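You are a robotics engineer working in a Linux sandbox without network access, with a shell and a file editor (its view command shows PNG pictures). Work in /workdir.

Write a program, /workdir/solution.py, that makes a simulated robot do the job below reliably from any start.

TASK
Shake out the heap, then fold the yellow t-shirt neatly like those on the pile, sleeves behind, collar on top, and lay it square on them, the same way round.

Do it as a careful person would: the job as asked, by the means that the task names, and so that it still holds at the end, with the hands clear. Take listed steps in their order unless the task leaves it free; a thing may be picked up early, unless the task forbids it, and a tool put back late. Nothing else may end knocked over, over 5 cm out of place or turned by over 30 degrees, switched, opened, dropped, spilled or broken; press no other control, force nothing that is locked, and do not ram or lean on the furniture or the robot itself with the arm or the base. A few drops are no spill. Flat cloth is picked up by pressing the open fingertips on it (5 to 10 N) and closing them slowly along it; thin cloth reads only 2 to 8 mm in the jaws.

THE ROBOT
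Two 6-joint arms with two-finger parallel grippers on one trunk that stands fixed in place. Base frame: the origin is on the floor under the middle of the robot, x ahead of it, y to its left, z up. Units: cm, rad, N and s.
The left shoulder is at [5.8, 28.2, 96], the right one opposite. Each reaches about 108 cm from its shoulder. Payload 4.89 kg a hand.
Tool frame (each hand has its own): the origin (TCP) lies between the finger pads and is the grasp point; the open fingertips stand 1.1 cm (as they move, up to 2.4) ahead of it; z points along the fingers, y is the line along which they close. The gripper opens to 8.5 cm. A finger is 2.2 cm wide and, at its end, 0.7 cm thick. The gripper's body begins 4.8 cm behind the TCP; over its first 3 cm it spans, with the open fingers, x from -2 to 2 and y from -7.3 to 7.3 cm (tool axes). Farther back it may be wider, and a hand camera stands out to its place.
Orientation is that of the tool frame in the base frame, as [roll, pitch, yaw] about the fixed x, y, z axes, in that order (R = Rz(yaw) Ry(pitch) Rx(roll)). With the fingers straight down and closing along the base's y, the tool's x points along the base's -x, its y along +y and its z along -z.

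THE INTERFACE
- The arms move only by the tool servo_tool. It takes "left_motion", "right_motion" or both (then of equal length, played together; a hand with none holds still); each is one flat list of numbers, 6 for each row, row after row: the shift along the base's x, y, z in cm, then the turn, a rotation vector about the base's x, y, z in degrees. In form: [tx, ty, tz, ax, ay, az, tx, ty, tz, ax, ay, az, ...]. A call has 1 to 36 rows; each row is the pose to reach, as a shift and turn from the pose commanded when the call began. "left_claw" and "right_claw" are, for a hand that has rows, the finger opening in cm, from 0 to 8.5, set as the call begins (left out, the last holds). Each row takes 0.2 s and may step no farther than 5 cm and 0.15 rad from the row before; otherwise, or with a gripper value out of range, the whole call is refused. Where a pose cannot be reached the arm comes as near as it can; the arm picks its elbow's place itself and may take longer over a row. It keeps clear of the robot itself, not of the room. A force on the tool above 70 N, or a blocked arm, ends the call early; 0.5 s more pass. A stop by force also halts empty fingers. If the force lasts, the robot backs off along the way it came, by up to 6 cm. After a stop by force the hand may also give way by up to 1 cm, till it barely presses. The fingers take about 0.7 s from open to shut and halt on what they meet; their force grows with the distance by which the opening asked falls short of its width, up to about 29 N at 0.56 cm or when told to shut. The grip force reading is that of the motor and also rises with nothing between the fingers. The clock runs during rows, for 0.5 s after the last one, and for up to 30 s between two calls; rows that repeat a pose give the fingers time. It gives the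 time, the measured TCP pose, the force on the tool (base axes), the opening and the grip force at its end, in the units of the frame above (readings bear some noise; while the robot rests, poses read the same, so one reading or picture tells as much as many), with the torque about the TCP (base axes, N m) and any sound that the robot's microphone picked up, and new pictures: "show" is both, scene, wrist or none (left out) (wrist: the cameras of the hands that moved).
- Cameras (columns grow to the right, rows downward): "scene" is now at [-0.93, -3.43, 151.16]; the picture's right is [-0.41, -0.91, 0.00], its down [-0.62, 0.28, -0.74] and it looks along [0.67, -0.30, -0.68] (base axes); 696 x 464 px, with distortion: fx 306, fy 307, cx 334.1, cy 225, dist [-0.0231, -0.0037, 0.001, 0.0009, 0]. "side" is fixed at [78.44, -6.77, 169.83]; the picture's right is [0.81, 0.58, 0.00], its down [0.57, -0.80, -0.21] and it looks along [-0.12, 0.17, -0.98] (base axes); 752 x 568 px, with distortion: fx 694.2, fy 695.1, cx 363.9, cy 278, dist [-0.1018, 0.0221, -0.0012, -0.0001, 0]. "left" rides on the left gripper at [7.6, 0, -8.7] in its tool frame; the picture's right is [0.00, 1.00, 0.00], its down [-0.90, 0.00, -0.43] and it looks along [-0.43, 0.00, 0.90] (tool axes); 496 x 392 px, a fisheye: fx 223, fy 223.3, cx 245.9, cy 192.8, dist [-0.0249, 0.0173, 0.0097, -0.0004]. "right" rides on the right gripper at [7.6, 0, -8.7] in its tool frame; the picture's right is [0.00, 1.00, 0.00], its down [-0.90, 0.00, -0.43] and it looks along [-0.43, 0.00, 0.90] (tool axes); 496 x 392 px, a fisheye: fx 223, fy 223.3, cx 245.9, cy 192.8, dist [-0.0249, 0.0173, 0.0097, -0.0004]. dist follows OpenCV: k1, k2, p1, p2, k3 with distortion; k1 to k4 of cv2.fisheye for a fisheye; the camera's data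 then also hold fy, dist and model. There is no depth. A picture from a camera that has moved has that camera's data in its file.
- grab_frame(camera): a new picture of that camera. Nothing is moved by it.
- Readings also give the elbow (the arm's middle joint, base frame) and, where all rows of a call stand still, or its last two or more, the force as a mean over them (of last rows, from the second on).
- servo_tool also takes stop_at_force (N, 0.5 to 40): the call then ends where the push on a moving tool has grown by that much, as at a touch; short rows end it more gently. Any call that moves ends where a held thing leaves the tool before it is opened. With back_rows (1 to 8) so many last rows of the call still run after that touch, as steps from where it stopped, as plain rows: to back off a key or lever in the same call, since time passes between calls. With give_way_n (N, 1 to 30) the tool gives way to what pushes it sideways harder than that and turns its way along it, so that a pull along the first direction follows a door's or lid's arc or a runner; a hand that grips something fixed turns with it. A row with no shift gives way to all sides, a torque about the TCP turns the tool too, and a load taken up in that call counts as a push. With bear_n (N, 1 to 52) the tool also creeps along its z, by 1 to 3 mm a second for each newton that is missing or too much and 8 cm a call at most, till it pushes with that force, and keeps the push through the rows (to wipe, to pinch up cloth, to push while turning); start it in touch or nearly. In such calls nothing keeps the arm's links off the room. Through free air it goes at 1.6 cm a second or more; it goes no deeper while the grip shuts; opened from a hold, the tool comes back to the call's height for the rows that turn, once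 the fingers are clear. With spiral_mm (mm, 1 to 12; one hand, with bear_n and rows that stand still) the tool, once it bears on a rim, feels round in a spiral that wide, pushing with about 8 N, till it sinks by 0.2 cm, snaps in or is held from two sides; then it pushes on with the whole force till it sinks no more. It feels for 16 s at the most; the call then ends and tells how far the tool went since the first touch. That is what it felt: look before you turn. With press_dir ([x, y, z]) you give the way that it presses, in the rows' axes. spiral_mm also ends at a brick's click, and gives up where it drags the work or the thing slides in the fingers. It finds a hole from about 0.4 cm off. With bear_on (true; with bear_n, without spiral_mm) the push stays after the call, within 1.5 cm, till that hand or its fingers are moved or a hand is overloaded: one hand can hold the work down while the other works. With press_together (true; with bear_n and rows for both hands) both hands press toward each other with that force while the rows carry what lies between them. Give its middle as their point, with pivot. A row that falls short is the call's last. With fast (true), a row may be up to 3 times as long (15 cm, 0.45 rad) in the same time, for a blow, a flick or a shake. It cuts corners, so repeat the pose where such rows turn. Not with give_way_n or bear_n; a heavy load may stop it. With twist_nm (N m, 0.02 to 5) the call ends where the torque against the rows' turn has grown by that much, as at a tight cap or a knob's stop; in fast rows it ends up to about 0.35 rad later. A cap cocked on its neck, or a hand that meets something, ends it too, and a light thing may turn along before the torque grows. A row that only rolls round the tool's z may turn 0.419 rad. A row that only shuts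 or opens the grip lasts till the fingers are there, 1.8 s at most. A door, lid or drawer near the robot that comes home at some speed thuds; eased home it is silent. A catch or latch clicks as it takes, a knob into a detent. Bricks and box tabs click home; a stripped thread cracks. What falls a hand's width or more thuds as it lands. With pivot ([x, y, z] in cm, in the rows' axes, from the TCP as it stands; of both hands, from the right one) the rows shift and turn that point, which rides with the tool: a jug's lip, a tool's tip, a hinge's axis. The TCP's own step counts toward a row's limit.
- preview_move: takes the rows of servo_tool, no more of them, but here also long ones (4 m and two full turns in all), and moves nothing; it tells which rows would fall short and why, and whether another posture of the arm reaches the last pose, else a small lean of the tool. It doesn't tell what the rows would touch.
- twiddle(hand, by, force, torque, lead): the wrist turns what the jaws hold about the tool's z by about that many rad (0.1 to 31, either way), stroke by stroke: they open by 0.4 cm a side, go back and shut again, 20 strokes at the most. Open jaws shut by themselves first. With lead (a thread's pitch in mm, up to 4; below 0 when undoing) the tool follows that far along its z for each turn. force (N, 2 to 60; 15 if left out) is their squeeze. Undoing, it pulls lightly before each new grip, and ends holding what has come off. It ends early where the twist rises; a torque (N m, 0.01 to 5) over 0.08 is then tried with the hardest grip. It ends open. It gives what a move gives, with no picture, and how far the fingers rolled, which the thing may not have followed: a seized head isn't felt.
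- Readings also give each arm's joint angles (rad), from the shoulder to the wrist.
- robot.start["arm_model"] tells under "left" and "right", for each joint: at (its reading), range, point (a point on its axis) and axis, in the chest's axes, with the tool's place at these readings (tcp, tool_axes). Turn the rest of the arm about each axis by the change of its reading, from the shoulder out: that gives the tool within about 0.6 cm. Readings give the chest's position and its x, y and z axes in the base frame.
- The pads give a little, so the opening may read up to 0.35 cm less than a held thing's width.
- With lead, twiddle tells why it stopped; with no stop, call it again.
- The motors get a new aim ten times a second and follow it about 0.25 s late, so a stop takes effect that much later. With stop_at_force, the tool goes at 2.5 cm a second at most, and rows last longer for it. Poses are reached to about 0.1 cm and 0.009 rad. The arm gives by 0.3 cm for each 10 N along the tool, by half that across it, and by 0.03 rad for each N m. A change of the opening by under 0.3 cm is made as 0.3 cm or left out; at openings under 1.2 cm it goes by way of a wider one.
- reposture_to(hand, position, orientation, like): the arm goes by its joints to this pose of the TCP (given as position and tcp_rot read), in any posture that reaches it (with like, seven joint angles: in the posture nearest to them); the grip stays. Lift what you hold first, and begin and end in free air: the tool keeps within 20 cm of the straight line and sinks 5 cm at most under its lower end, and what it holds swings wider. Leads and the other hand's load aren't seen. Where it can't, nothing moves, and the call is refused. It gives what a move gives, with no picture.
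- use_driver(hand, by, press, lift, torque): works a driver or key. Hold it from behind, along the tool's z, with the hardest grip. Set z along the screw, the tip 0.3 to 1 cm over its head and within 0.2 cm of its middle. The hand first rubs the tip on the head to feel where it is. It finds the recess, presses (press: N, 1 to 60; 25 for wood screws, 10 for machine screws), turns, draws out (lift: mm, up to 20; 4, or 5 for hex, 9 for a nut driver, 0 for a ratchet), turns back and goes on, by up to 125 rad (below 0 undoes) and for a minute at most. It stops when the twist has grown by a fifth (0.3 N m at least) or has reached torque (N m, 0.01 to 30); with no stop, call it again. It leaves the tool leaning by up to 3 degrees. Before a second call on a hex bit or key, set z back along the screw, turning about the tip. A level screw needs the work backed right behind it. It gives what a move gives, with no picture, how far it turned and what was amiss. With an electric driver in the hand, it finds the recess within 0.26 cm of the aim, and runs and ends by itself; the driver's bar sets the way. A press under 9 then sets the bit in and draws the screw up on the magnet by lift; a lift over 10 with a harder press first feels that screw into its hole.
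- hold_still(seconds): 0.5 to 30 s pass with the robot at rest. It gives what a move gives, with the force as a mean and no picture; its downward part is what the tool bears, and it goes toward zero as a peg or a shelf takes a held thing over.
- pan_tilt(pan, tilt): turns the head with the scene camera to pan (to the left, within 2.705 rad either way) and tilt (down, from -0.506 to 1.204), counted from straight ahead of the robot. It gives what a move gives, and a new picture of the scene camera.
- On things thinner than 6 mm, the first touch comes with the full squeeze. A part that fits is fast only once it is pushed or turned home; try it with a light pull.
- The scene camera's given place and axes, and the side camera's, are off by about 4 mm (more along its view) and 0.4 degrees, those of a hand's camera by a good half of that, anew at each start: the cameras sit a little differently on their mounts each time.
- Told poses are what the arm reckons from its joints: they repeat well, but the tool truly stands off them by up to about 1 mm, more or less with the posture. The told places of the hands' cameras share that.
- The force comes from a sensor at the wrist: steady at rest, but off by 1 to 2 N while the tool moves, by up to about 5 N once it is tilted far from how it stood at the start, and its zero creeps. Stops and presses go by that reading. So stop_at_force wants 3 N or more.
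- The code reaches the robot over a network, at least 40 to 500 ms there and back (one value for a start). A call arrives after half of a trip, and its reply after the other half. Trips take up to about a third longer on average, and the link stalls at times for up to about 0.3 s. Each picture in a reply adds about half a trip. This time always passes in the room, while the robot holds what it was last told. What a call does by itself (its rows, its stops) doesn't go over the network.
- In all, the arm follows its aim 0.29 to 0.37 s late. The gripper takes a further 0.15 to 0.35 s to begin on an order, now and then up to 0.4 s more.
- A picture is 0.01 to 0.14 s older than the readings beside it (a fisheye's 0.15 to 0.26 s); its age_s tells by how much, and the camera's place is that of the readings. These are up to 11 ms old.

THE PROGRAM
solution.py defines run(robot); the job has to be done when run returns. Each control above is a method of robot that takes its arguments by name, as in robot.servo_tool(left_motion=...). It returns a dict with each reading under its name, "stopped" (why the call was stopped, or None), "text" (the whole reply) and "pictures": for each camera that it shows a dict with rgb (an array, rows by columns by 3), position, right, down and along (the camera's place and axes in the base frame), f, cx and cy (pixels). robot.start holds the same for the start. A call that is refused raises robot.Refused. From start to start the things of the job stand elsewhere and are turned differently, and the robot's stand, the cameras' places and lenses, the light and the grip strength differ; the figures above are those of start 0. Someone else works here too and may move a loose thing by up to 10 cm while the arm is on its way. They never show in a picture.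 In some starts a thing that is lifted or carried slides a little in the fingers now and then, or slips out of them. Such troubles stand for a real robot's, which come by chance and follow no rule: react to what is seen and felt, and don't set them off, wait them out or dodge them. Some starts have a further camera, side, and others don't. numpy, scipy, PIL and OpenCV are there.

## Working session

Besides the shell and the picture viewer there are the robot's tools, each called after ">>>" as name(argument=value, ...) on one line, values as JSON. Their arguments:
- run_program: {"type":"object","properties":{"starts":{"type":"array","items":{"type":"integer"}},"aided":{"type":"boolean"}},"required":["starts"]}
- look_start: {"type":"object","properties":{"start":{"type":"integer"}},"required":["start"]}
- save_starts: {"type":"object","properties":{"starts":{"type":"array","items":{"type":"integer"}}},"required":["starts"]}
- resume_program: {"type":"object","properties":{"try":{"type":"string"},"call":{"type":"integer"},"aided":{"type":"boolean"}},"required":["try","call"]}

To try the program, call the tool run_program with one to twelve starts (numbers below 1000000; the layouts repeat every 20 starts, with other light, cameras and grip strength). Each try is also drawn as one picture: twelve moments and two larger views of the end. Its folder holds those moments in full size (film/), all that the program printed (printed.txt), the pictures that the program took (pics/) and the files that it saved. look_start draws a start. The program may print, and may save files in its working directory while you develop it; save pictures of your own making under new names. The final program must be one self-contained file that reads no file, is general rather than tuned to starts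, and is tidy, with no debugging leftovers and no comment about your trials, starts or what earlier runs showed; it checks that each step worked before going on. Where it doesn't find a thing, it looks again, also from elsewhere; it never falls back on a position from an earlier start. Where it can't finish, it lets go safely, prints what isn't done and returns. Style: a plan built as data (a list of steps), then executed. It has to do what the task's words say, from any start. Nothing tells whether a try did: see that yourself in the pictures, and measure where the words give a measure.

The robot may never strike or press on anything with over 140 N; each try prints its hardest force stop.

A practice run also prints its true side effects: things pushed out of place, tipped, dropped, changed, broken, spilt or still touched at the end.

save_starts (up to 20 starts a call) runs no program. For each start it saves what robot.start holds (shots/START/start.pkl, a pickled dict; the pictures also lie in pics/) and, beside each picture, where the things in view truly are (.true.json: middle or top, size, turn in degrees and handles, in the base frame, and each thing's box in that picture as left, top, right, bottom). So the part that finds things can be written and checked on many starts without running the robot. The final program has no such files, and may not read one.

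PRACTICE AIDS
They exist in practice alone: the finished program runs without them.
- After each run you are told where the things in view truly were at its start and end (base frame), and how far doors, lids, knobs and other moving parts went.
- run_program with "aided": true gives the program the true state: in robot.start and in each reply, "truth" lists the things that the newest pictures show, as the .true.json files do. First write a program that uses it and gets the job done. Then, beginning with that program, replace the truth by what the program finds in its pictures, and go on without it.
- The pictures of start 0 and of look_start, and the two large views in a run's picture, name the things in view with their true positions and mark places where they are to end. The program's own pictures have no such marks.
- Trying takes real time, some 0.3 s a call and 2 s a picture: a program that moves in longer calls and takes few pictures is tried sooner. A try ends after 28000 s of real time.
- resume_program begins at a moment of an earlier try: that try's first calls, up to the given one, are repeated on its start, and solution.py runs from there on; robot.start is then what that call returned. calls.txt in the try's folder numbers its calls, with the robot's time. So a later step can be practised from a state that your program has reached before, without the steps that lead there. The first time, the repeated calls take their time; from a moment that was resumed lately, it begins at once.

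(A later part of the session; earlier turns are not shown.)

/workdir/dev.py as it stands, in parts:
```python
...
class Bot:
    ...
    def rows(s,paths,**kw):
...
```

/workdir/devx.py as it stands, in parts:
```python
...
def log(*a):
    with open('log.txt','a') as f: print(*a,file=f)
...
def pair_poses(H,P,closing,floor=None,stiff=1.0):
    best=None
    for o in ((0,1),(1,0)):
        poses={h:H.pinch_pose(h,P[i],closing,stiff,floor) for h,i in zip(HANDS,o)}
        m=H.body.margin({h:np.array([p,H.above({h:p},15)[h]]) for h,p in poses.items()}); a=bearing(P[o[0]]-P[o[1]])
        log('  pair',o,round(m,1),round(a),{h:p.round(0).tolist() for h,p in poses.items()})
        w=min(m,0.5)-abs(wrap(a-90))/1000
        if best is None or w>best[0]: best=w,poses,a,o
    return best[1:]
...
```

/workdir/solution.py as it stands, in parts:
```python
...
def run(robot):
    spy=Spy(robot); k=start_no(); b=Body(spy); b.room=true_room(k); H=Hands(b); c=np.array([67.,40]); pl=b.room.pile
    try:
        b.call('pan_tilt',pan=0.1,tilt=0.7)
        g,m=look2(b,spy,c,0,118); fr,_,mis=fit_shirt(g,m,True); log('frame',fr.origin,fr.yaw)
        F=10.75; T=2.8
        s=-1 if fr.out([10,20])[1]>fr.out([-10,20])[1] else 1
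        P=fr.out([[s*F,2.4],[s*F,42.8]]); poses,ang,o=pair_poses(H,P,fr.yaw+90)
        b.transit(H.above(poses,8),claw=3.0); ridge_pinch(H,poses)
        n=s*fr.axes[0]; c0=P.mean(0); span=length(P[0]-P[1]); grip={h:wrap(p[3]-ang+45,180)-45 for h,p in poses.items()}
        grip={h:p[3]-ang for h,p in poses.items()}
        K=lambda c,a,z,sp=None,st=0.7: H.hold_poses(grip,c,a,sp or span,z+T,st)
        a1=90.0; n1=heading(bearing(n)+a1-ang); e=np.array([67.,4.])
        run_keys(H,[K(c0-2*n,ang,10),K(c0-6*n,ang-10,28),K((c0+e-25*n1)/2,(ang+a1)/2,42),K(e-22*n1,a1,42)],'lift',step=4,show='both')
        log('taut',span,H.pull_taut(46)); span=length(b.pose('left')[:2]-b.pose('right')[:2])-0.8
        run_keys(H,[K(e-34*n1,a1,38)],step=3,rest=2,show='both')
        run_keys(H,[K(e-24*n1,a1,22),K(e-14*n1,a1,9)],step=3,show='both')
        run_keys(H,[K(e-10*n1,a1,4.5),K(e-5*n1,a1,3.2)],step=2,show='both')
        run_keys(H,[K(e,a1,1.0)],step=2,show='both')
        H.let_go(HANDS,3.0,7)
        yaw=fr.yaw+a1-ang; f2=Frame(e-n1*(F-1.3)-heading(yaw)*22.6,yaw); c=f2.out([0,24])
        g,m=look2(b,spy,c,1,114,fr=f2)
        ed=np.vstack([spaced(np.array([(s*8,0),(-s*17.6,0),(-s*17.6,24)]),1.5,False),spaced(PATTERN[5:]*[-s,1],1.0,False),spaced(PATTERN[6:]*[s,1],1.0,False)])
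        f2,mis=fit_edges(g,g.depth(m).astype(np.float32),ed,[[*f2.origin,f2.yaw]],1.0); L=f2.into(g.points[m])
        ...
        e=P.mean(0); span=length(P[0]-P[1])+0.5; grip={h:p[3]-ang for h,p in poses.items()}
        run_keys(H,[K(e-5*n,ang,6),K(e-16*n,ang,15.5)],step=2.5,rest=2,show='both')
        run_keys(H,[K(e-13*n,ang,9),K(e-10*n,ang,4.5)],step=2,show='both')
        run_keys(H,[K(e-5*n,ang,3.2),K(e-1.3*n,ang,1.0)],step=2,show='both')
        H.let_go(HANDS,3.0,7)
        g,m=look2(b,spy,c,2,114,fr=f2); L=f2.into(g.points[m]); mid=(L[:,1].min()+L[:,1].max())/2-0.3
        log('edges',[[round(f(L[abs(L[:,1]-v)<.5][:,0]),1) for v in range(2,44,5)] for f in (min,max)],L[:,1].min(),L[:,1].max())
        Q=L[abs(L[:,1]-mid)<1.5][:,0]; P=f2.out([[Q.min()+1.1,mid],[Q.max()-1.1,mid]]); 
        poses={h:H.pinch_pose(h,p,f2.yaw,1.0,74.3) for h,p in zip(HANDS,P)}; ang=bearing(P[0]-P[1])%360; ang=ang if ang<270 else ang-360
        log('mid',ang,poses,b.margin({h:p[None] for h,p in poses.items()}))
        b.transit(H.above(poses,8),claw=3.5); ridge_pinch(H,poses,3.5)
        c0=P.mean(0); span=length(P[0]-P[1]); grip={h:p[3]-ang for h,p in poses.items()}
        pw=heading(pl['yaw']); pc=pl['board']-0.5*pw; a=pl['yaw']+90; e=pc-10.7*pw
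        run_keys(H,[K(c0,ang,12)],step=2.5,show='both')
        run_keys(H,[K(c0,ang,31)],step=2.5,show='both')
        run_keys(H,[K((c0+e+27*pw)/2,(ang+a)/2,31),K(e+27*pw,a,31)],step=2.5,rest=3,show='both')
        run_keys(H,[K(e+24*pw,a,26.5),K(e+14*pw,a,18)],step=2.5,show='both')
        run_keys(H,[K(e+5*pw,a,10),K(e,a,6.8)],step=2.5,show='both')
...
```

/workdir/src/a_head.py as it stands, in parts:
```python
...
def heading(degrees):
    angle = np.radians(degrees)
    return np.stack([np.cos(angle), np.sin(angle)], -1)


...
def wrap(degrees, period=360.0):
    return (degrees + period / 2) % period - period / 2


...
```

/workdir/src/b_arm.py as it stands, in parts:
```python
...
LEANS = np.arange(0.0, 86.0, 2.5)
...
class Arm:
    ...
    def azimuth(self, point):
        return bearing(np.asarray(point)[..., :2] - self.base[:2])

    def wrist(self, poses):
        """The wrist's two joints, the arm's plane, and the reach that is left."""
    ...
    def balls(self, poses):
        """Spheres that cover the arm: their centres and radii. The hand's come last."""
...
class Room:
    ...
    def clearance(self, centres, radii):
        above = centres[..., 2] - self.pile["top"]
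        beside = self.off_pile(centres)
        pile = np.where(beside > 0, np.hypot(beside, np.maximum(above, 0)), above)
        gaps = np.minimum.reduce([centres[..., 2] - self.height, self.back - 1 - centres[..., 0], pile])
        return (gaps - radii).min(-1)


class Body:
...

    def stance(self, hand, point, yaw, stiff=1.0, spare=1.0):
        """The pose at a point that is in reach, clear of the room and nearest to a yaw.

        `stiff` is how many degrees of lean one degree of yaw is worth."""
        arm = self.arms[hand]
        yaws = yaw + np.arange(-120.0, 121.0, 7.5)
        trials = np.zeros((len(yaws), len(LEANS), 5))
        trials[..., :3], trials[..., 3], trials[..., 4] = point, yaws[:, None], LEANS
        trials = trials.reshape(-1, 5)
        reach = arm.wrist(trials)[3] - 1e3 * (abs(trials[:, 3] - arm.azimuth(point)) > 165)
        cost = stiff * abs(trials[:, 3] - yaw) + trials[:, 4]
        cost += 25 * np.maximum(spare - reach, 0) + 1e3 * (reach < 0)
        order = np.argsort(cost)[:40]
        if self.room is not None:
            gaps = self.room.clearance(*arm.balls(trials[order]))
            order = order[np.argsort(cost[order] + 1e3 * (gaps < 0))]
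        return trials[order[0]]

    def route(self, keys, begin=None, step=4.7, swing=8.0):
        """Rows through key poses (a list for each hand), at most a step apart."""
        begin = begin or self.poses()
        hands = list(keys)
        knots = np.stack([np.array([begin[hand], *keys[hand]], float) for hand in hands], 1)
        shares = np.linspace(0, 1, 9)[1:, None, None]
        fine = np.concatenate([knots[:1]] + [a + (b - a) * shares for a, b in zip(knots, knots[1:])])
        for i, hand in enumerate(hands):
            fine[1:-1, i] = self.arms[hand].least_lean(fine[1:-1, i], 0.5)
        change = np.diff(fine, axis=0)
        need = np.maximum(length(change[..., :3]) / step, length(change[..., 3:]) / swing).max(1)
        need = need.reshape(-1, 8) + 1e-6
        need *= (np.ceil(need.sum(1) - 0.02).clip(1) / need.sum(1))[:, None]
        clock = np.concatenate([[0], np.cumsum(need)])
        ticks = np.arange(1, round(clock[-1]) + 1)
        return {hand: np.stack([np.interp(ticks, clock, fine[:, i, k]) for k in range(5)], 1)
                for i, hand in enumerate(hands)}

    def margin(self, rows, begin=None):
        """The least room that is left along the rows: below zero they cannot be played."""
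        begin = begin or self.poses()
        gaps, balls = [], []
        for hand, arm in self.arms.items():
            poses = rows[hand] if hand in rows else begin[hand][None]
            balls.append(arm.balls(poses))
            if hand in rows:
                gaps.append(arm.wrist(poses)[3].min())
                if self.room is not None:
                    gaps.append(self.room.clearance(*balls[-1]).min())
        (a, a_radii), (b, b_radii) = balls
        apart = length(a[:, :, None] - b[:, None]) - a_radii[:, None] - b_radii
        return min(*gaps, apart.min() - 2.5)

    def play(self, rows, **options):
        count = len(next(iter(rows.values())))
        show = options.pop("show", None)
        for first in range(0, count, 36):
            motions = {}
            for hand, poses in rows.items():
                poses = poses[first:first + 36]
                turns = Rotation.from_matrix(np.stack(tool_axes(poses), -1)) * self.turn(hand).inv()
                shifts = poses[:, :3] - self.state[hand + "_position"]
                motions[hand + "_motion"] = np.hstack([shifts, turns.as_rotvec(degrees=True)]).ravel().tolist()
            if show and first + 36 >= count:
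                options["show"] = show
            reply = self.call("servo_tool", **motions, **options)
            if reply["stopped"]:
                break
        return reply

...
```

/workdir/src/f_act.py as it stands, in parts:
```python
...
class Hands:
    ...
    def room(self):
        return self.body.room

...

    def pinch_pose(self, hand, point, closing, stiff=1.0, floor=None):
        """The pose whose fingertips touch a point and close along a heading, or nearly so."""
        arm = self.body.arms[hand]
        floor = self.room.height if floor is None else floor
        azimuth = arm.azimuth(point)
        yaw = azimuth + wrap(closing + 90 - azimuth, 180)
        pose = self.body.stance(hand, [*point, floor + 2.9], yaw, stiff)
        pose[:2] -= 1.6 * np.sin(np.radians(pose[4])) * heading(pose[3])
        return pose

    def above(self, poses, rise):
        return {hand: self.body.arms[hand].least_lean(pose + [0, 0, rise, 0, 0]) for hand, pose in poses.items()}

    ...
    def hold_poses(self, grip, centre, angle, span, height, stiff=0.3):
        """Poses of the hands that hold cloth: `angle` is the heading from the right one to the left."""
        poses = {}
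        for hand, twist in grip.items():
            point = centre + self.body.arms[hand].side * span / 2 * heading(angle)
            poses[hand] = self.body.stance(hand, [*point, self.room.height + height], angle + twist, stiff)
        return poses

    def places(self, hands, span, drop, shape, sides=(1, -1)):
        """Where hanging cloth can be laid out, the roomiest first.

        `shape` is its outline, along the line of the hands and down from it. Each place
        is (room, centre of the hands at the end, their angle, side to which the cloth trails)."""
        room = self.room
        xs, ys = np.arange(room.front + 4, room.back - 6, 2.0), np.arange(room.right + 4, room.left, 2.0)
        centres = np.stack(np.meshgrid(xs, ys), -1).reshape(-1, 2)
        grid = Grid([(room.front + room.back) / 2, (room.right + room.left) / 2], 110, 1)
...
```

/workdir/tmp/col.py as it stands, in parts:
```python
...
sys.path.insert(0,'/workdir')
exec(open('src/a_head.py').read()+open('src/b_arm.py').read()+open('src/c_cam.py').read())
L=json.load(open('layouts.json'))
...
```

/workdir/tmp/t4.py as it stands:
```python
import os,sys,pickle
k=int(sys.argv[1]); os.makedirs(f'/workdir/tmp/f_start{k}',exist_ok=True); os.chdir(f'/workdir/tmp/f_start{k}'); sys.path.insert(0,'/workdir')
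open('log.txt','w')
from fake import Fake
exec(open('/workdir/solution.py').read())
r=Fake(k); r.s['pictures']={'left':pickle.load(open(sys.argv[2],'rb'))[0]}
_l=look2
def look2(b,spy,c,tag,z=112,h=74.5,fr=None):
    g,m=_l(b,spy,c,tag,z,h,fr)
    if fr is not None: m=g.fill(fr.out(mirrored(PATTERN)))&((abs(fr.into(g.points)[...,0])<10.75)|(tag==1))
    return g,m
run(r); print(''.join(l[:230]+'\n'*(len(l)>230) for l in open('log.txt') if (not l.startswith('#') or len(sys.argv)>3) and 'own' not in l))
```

```bash
cd /workdir; python3 - <<'E'
s=open('src/b_arm.py').read()
a=s.index("    def stance(self"); b=s.index("    def route(self")
s=s[:a]+'''    def options(self, hand, point, yaw, stiff, count):
        """Poses at a point that are in reach and clear of the room, with their costs, the best first.

        `stiff` is how many degrees of lean one degree off the yaw is worth."""
        arm = self.arms[hand]
        yaws, leans = yaw + np.arange(-120.0, 121.0, 7.5), LEANS[::2]
        trials = np.zeros((len(yaws), len(leans), 5))
        trials[..., :3], trials[..., 3], trials[..., 4] = point, yaws[:, None], leans
        trials = trials.reshape(-1, 5)
        reach = arm.wrist(trials)[3] - 1e3 * (abs(trials[:, 3] - arm.azimuth(point)) > 165)
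        cost = stiff * abs(trials[:, 3] - yaw) + 0.6 * trials[:, 4]
        cost += 25 * np.maximum(1.0 - reach, 0) + 1e3 * (reach < 0)
        order = np.argsort(cost)[:count]
        trials, cost = trials[order], cost[order]
        if self.room is not None:
            gaps = self.room.clearance(*arm.balls(trials))
            cost += (gaps < 0) * (500 - 50 * gaps)
        order = np.argsort(cost)
        return trials[order], cost[order]

    def stance(self, hand, point, yaw, stiff=1.0):
        return self.options(hand, point, yaw, stiff, 30)[0][0]

    def stances(self, points, yaws, stiff=1.0):
        """The best poses for one or both hands that keep the arms off each other."""
        poses = {hand: self.stance(hand, point, yaws[hand], stiff) for hand, point in points.items()}
        if len(poses) == 1 or self.apart(poses["left"], poses["right"]) > 0.5:
            return poses
        (lefts, left_cost), (rights, right_cost) = (
            self.options(hand, points[hand], yaws[hand], stiff, 45) for hand in HANDS)
        gaps = self.apart(lefts[:, None], rights[None])
        i, j = np.unravel_index(np.argmin(left_cost[:, None] + right_cost + 40 * np.maximum(1 - gaps, 0)), gaps.shape)
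        return {"left": lefts[i], "right": rights[j]}

    def apart(self, left, right):
        """The room that poses of the two hands leave between the arms."""
        (a, a_radii), (b, b_radii) = self.arms["left"].balls(left), self.arms["right"].balls(right)
        square = (a * a).sum(-1)[..., None] + (b * b).sum(-1)[..., None, :] - 2 * a @ np.swapaxes(b, -1, -2)
        return (np.sqrt(np.maximum(square, 0)) - a_radii[:, None] - b_radii).min((-2, -1)) - 2.5

'''+s[b:]
a=s.index("        gaps, balls = [], []"); b=s.index("    def play(self")
s=s[:a]+'''        gaps = [self.apart(*(rows.get(hand, begin[hand][None]) for hand in HANDS)).min()]
        for hand, poses in rows.items():
            gaps.append(self.arms[hand].wrist(poses)[3].min())
            if self.room is not None:
                gaps.append(self.room.clearance(*self.arms[hand].balls(poses)).min())
        return min(gaps)

'''+s[b:]
open('src/b_arm.py','w').write(s)
s=open('src/f_act.py').read()
a=s.index("    def pinch_pose(self"); b=s.index("    def above(self")
s=s[:a]+'''    def pinch_poses(self, points, closings, stiff=1.0, floor=None):
        """Poses whose fingertips touch points and close along headings, or nearly so."""
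        floor = self.room.height if floor is None else floor
        azimuths = {hand: self.body.arms[hand].azimuth(point) for hand, point in points.items()}
        yaws = {hand: azimuth + wrap(closings[hand] + 90 - azimuth, 180) for hand, azimuth in azimuths.items()}
        poses = self.body.stances({hand: [*point, floor + 2.9] for hand, point in points.items()}, yaws, stiff)
        for pose in poses.values():
            pose[:2] -= 1.6 * np.sin(np.radians(pose[4])) * heading(pose[3])
        return poses

'''+s[b:]
a=s.index("        poses = {}\n        for hand, twist"); b=s.index("    def places(self")
s=s[:a]+'''        points = {hand: [*(centre + self.body.arms[hand].side * span / 2 * heading(angle)), self.room.height + height]
                  for hand in grip}
        return self.body.stances(points, {hand: angle + twist for hand, twist in grip.items()}, stiff)

'''+s[b:]
open('src/f_act.py','w').write(s)
s=open('devx.py').read()
s=s.replace("poses={h:H.pinch_pose(h,P[i],closing,stiff,floor) for h,i in zip(HANDS,o)}","poses=H.pinch_poses({h:P[i] for h,i in zip(HANDS,o)},{h:closing for h in HANDS},stiff,floor)")
open('devx.py','w').write(s)
s=open('solution.py').read()
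s=s.replace("poses={h:H.pinch_pose(h,p,f2.yaw,1.0,74.3) for h,p in zip(HANDS,P)}","poses=H.pinch_poses(dict(zip(HANDS,P)),{h:f2.yaw for h in HANDS},1.5,74.3)").replace("a1=90.0;","a1=78.0;").replace("e=np.array([67.,4.])","e=np.array([68.,4.])")
s=s.replace("log('mid',ang,poses,","log('mid',ang,{h:p.round(0).tolist() for h,p in poses.items()},")
open('solution.py','w').write(s)
E
python3 tmp/t4.py 111 /workdir/runs/005_start111/top_3.pkl 1 | cut -c1-190
```

```text
#1 pan_t 0 {'pan': 0.1, 'tilt': 0.7} w0 t0.0 
#2 servo 8 {'left_claw': 8.5, 'right_claw': 8.5, 'show': 'wrist'} w0 t2.4  |l [69.0, 40.0, 118.0] (0, 0) F[0.0, 0.0, 0.0] w8.5 |r [57.8, -46.5, 108.0] (-5, 0) F[0.0, 0.0, 0.0] w8.5
frame [87.90692256 31.46322409] 157.80979204128835
  pair (0, 1) -5.2 -22 {'left': [82.0, 22.0, 77.0, -22.0, 0.0], 'right': [44.0, 38.0, 77.0, -22.0, 0.0]}
  pair (1, 0) 1.8 158 {'left': [44.0, 38.0, 77.0, -22.0, 0.0], 'right': [81.0, 23.0, 77.0, -7.0, 45.0]}
#3 servo 18 {'left_claw': 3.0, 'right_claw': 3.0} w0 t6.8  |l [44.2, 37.7, 84.9] (-22, 0) F[0.0, 0.0, 0.0] w3.0 |r [80.5, 22.6, 84.9] (-7, 45) F[0.0, 0.0, 0.0] w3.0
#4 servo 3 {'left_claw': 3.0, 'right_claw': 3.0} w0 t8.2  |l [44.2, 37.7, 76.9] (-22, 0) F[0.0, 0.0, 0.0] w3.0 |r [80.5, 22.6, 76.9] (-7, 45) F[0.0, 0.0, 0.0] w3.0
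#5 servo 2 {'bear_n': 7.0} w0 t9.4  |l [44.2, 37.7, 76.9] (-22, 0) F[0.0, 0.0, 0.0] w3.0 |r [80.5, 22.6, 76.9] (-7, 45) F[0.0, 0.0, 0.0] w3.0
#6 servo 5 {'left_claw': 0.0, 'right_claw': 0.0, 'bear_n': 7.0} w0 t11.2  |l [44.2, 37.7, 76.9] (-22, 0) F[0.0, 0.0, 0.0] w0.4 |r [80.5, 22.6, 76.9] (-7, 45) F[0.0, 0.0, 0.0] w0.4
  margin lift 0.9
#7 servo 24 {'show': 'both'} w0 t16.8  |l [93.7, 19.2, 118.8] (-72, 50) F[0.0, 0.0, 0.0] w0.4 |r [85.3, -20.3, 118.8] (-49, 25) F[0.0, 0.0, 0.0] w0.4
#8 servo 7 {'stop_at_force': 3.5} w0 t19.0  |l [93.9, 20.0, 118.8] (-72, 50) F[0.0, 0.0, 0.0] w0.4 |r [85.2, -21.1, 118.8] (-49, 25) F[0.0, 0.0, 0.0] w0.4
taut 40.4 41.9999999999604
  margin  0.1
#9 servo 9 {'show': 'both'} w0 t21.6  |l [105.5, 17.1, 114.8] (-19, 55) F[0.0, 0.0, 0.0] w0.4 |r [97.0, -23.2, 114.8] (-42, 50) F[0.0, 0.0, 0.0] w0.4
  margin  0.4
#10 servo 18 {'show': 'both'} w0 t26.0  |l [86.0, 21.2, 85.8] (-102, 0) F[0.0, 0.0, 0.0] w0.4 |r [77.4, -19.1, 85.8] (-87, 0) F[0.0, 0.0, 0.0] w0.4
  margin  5.7
#11 servo 6 {'show': 'both'} w0 t28.0  |l [77.2, 23.1, 80.0] (-102, 0) F[0.0, 0.0, 0.0] w0.4 |r [68.6, -17.2, 80.0] (-87, 0) F[0.0, 0.0, 0.0] w0.4
  margin  3.5
#12 servo 3 {'show': 'both'} w0 t29.4  |l [72.3, 24.1, 77.8] (-102, 0) F[0.0, 0.0, 0.0] w0.4 |r [63.7, -16.1, 77.8] (-87, 0) F[0.0, 0.0, 0.0] w0.4
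#13 servo 1 {'left_claw': 3.0, 'right_claw': 3.0} w0 t30.4  |l [72.3, 24.1, 77.8] (-102, 0) F[0.0, 0.0, 0.0] w3.0 |r [63.7, -16.1, 77.8] (-87, 0) F[0.0, 0.0, 0.0] w3.0
#14 servo 2 {} w0 t31.6  |l [72.3, 24.1, 84.8] (-102, 0) F[0.0, 0.0, 0.0] w3.0 |r [63.7, -16.1, 84.8] (-87, 0) F[0.0, 0.0, 0.0] w3.0
#15 servo 18 {'left_claw': 8.5, 'right_claw': 8.5, 'show': 'wrist'} w0 t36.0  |l [79.5, 3.4, 114.0] (0, 10) F[0.0, 0.0, 0.0] w8.5 |r [57.8, -46.5, 108.0] (-5, 0) F[0.0, 0.0, 0.0] w8.5
fit2 [ 72.64802799 -20.11474141] 78.03558250052976 0.044851717 edge [np.float64(17.8), np.float64(17.8), np.float64(17.8), np.float64(17.8), np.float64(17.8), np.float64(17.8), np.float64(24
  pair (0, 1) -7.6 -102 {'left': [83.0, -19.0, 77.0, -72.0, 35.0], 'right': [91.0, 19.0, 77.0, 48.0, 50.0]}
  pair (1, 0) 0.6 78 {'left': [92.0, 20.0, 77.0, -102.0, 0.0], 'right': [84.0, -20.0, 77.0, 78.0, 0.0]}
#16 servo 17 {'left_claw': 3.0, 'right_claw': 3.0} w1 t40.2  |l [92.0, 19.5, 84.9] (-101, 0) F[0.0, 0.0, 0.0] w3.0 |r [83.7, -20.0, 84.9] (78, 0) F[0.0, 0.0, 0.0] w3.0
#17 servo 3 {'left_claw': 3.0, 'right_claw': 3.0} w1 t41.6  |l [92.0, 19.5, 76.9] (-101, 0) F[0.0, 0.0, 0.0] w3.0 |r [83.7, -20.0, 76.9] (78, 0) F[0.0, 0.0, 0.0] w3.0
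#18 servo 2 {'bear_n': 7.0} w1 t42.8  |l [92.0, 19.5, 76.9] (-101, 0) F[0.0, 0.0, 0.0] w3.0 |r [83.7, -20.0, 76.9] (78, 0) F[0.0, 0.0, 0.0] w3.0
#19 servo 5 {'left_claw': 0.0, 'right_claw': 0.0, 'bear_n': 7.0} w1 t44.6  |l [90.8, 19.8, 76.9] (-101, 0) F[0.0, 0.0, 0.0] w0.4 |r [82.4, -19.7, 76.9] (78, 0) F[0.0, 0.0, 0.0] w0.4
  margin  5.5
#20 servo 11 {'show': 'both'} w1 t47.6  |l [76.4, 23.1, 92.3] (-101, 0) F[0.0, 0.0, 0.0] w0.4 |r [68.0, -16.9, 92.3] (78, 0) F[0.0, 0.0, 0.0] w0.4
  margin  7.0
#21 servo 7 {'show': 'both'} w1 t49.8  |l [82.3, 21.8, 81.3] (-101, 0) F[0.0, 0.0, 0.0] w0.4 |r [73.8, -18.2, 81.3] (78, 0) F[0.0, 0.0, 0.0] w0.4
  margin  3.5
#22 servo 6 {'show': 'both'} w1 t51.8  |l [90.8, 20.0, 77.8] (-101, 0) F[0.0, 0.0, 0.0] w0.4 |r [82.3, -20.0, 77.8] (78, 0) F[0.0, 0.0, 0.0] w0.4
#23 servo 1 {'left_claw': 3.0, 'right_claw': 3.0} w1 t52.8  |l [90.8, 20.0, 77.8] (-101, 0) F[0.0, 0.0, 0.0] w3.0 |r [82.3, -20.0, 77.8] (78, 0) F[0.0, 0.0, 0.0] w3.0
#24 servo 2 {} w1 t54.0  |l [90.8, 20.0, 84.8] (-101, 0) F[0.0, 0.0, 0.0] w3.0 |r [82.3, -20.0, 84.8] (78, 0) F[0.0, 0.0, 0.0] w3.0
#25 servo 18 {'left_claw': 8.5, 'right_claw': 8.5, 'show': 'wrist'} w1 t58.4  |l [79.5, 3.4, 114.0] (0, 10) F[0.0, 0.0, 0.0] w8.5 |r [57.8, -46.5, 108.0] (-5, 0) F[0.0, 0.0, 0.0] w8.5
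edges [[np.float64(-10.7), np.float64(-10.7), np.float64(-10.7), np.float64(-10.7), np.float64(-10.7), np.float64(-10.7), np.float64(-10.7), np.float64(-10.7), np.float64(-10.7)], [np.float6
mid 168.03558250052976 {'left': [68.0, 5.0, 77.0, -12.0, 10.0], 'right': [87.0, 1.0, 77.0, -12.0, 5.0]} 1.2472469157172466
#26 servo 16 {'left_claw': 3.5, 'right_claw': 3.5} w1 t62.4  |l [67.8, 5.0, 85.2] (-11, 10) F[0.0, 0.0, 0.0] w3.5 |r [86.8, 1.0, 85.2] (-11, 7) F[0.0, 0.0, 0.0] w3.5
#27 servo 3 {'left_claw': 3.5, 'right_claw': 3.5} w1 t63.8  |l [67.8, 5.0, 77.2] (-11, 10) F[0.0, 0.0, 0.0] w3.5 |r [86.8, 1.0, 77.2] (-11, 5) F[0.0, 0.0, 0.0] w3.5
#28 servo 2 {'bear_n': 7.0} w1 t65.0  |l [67.8, 5.0, 77.2] (-11, 10) F[0.0, 0.0, 0.0] w3.5 |r [86.8, 1.0, 77.2] (-11, 5) F[0.0, 0.0, 0.0] w3.5
#29 servo 5 {'left_claw': 0.0, 'right_claw': 0.0, 'bear_n': 7.0} w1 t66.8  |l [67.8, 5.0, 77.2] (-11, 10) F[0.0, 0.0, 0.0] w0.4 |r [86.8, 1.0, 77.2] (-11, 5) F[0.0, 0.0, 0.0] w0.4
  margin  1.6
#30 servo 5 {'show': 'both'} w1 t68.6  |l [68.1, 5.0, 88.8] (-11, 20) F[0.0, 0.0, 0.0] w0.4 |r [87.0, 1.0, 88.8] (-11, 10) F[0.0, 0.0, 0.0] w0.4
  margin  0.9
#31 servo 8 {'show': 'both'} w1 t71.0  |l [68.1, 5.0, 107.8] (-11, 25) F[0.0, 0.0, 0.0] w0.4 |r [87.0, 1.0, 107.8] (10, 20) F[0.0, 0.0, 0.0] w0.4
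  margin  0.8
#32 servo 18 {'show': 'both'} w1 t75.4  |l [62.4, 11.8, 107.8] (-88, 0) F[0.0, 0.0, 0.0] w0.4 |r [62.8, -7.5, 107.8] (-88, 0) F[0.0, 0.0, 0.0] w0.4
  margin  1.6
#33 servo 9 {'show': 'both'} w1 t78.0  |l [49.4, 11.6, 94.8] (-89, 0) F[0.0, 0.0, 0.0] w0.4 |r [49.8, -7.7, 94.8] (-88, 0) F[0.0, 0.0, 0.0] w0.4
  margin  1.6
#34 servo 8 {'show': 'both'} w1 t80.4  |l [35.4, 11.4, 83.6] (-89, 0) F[0.0, 0.0, 0.0] w0.4 |r [35.8, -7.9, 83.6] (-88, 0) F[0.0, 0.0, 0.0] w0.4
#35 servo 1 {'left_claw': 3.5, 'right_claw': 3.5} w1 t81.4  |l [35.4, 11.4, 83.6] (-89, 0) F[0.0, 0.0, 0.0] w3.5 |r [35.8, -7.9, 83.6] (-88, 0) F[0.0, 0.0, 0.0] w3.5
#36 servo 2 {} w1 t82.6  |l [35.4, 11.4, 92.6] (-89, 0) F[0.0, 0.0, 0.0] w3.5 |r [35.8, -7.9, 92.6] (-88, 0) F[0.0, 0.0, 0.0] w3.5
#37 servo 15 {'left_claw': 8.5, 'right_claw': 8.5, 'show': 'wrist'} w1 t86.4  |l [48.3, 1.9, 108.0] (0, 0) F[0.0, 0.0, 0.0] w8.5 |r [57.8, -46.5, 108.0] (-4, 0) F[0.0, 0.0, 0.0] w8.5
```

```bash
cd /workdir; sed -i 's/poses,ang,o=pair_poses(H,P,fr.yaw+90)/poses,ang,o=pair_poses(H,P,fr.yaw+90,None,0.4)/; s/K(e-34\*n1,a1,38)/K(e-29*n1,a1,35)/; s/K(e-22\*n1,a1,42)/K(e-16*n1,a1,42)/; s/e=np.array(\[68.,4.\])/e=np.array([67.,4.])/' solution.py; python3 tmp/t4.py 111 /workdir/runs/005_start111/top_3.pkl 1 | cut -c1-190 | head -20
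```

```text
ERR no clear way for the arms
#1 pan_t 0 {'pan': 0.1, 'tilt': 0.7} w0 t0.0 
#2 servo 8 {'left_claw': 8.5, 'right_claw': 8.5, 'show': 'wrist'} w0 t2.4  |l [69.0, 40.0, 118.0] (0, 0) F[0.0, 0.0, 0.0] w8.5 |r [57.8, -46.5, 108.0] (-5, 0) F[0.0, 0.0, 0.0] w8.5
frame [87.90692256 31.46322409] 157.80979204128835
  pair (0, 1) -5.2 -22 {'left': [82.0, 22.0, 77.0, -22.0, 0.0], 'right': [44.0, 38.0, 77.0, -22.0, 0.0]}
  pair (1, 0) 1.4 158 {'left': [44.0, 38.0, 77.0, -22.0, 0.0], 'right': [81.0, 22.0, 77.0, 0.0, 35.0]}
#3 servo 18 {'left_claw': 3.0, 'right_claw': 3.0} w0 t6.8  |l [44.2, 37.7, 84.9] (-22, 0) F[0.0, 0.0, 0.0] w3.0 |r [80.7, 22.4, 84.9] (0, 35) F[0.0, 0.0, 0.0] w3.0
#4 servo 3 {'left_claw': 3.0, 'right_claw': 3.0} w0 t8.2  |l [44.2, 37.7, 76.9] (-22, 0) F[0.0, 0.0, 0.0] w3.0 |r [80.7, 22.4, 76.9] (0, 34) F[0.0, 0.0, 0.0] w3.0
#5 servo 2 {'bear_n': 7.0} w0 t9.4  |l [44.2, 37.7, 76.9] (-22, 0) F[0.0, 0.0, 0.0] w3.0 |r [80.7, 22.4, 76.9] (0, 34) F[0.0, 0.0, 0.0] w3.0
#6 servo 5 {'left_claw': 0.0, 'right_claw': 0.0, 'bear_n': 7.0} w0 t11.2  |l [44.2, 37.7, 76.9] (-22, 0) F[0.0, 0.0, 0.0] w0.4 |r [80.7, 22.4, 76.9] (0, 34) F[0.0, 0.0, 0.0] w0.4
  margin lift 0.1
#7 servo 27 {'show': 'both'} w0 t17.4  |l [86.9, 20.4, 118.8] (-79, 34) F[0.0, 0.0, 0.0] w0.4 |r [78.5, -19.1, 118.8] (-79, 0) F[0.0, 0.0, 0.0] w0.4
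#8 servo 7 {'stop_at_force': 3.5} w0 t19.6  |l [87.0, 21.2, 118.8] (-79, 35) F[0.0, 0.0, 0.0] w0.4 |r [78.3, -19.9, 118.8] (-79, 0) F[0.0, 0.0, 0.0] w0.4
taut 40.4 41.9999999999604
  margin  0.5
#9 servo 9 {'show': 'both'} w0 t22.2  |l [99.6, 18.1, 111.8] (-64, 55) F[0.0, 0.0, 0.0] w0.4 |r [91.1, -22.2, 111.8] (-49, 30) F[0.0, 0.0, 0.0] w0.4
  margin  0.9
#10 servo 12 {'show': 'both'} w0 t25.4  |l [85.0, 21.2, 85.8] (-102, 0) F[0.0, 0.0, 0.0] w0.4 |r [76.4, -19.1, 85.8] (-79, 0) F[0.0, 0.0, 0.0] w0.4
  margin  5.7
#11 servo 6 {'show': 'both'} w0 t27.4  |l [76.2, 23.1, 80.0] (-102, 0) F[0.0, 0.0, 0.0] w0.4 |r [67.6, -17.2, 80.0] (-79, 0) F[0.0, 0.0, 0.0] w0.4
```

>>> resume_program(try="runs/005_start111", call=39, aided=true)

```text
start 111: the program ran to its end; ended at 216 s after 37 calls; force stops 0; side effects: none; picture: runs/007_start111/film.png
truly, at the start (base frame, cm): yellow t-shirt middle [81.6, -7.7, 77.5], its own corners (two of the hem, then the upper outer ends) [[80.4, 0.2, 74.2], [83.9, -6.9, 74.2], [72.3, -11.5, 74.1], [87.4, -0.2, 74.3]], the middle of its top edge [78.6, -17.9, 74.2], 18% lying open; folded yellow t-shirt middle [46.3, 1.7, 77.9], turned -88.0 degrees; folded yellow t-shirt middle [47.2, 2.2, 75.8], turned -90.0 degrees; shirt board middle [46.8, 1.9, 74.4], turned -89.0 degrees
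truly, at the end (base frame, cm): yellow t-shirt middle [46.2, 2.4, 79.6], its own corners (two of the hem, then the upper outer ends) [[55.9, -9.5, 78.4], [54.0, 11.3, 79.1], [50.9, 13.4, 79.8], [50.3, -4.3, 79.4]], the middle of its top edge [57.8, 2.0, 79.0], 35% lying open; folded yellow t-shirt middle [46.0, 1.6, 77.9], turned -88.0 degrees; folded yellow t-shirt middle [47.1, 2.2, 75.8], turned -90.0 degrees; shirt board middle [46.8, 1.9, 74.4], turned -89.0 degrees
```

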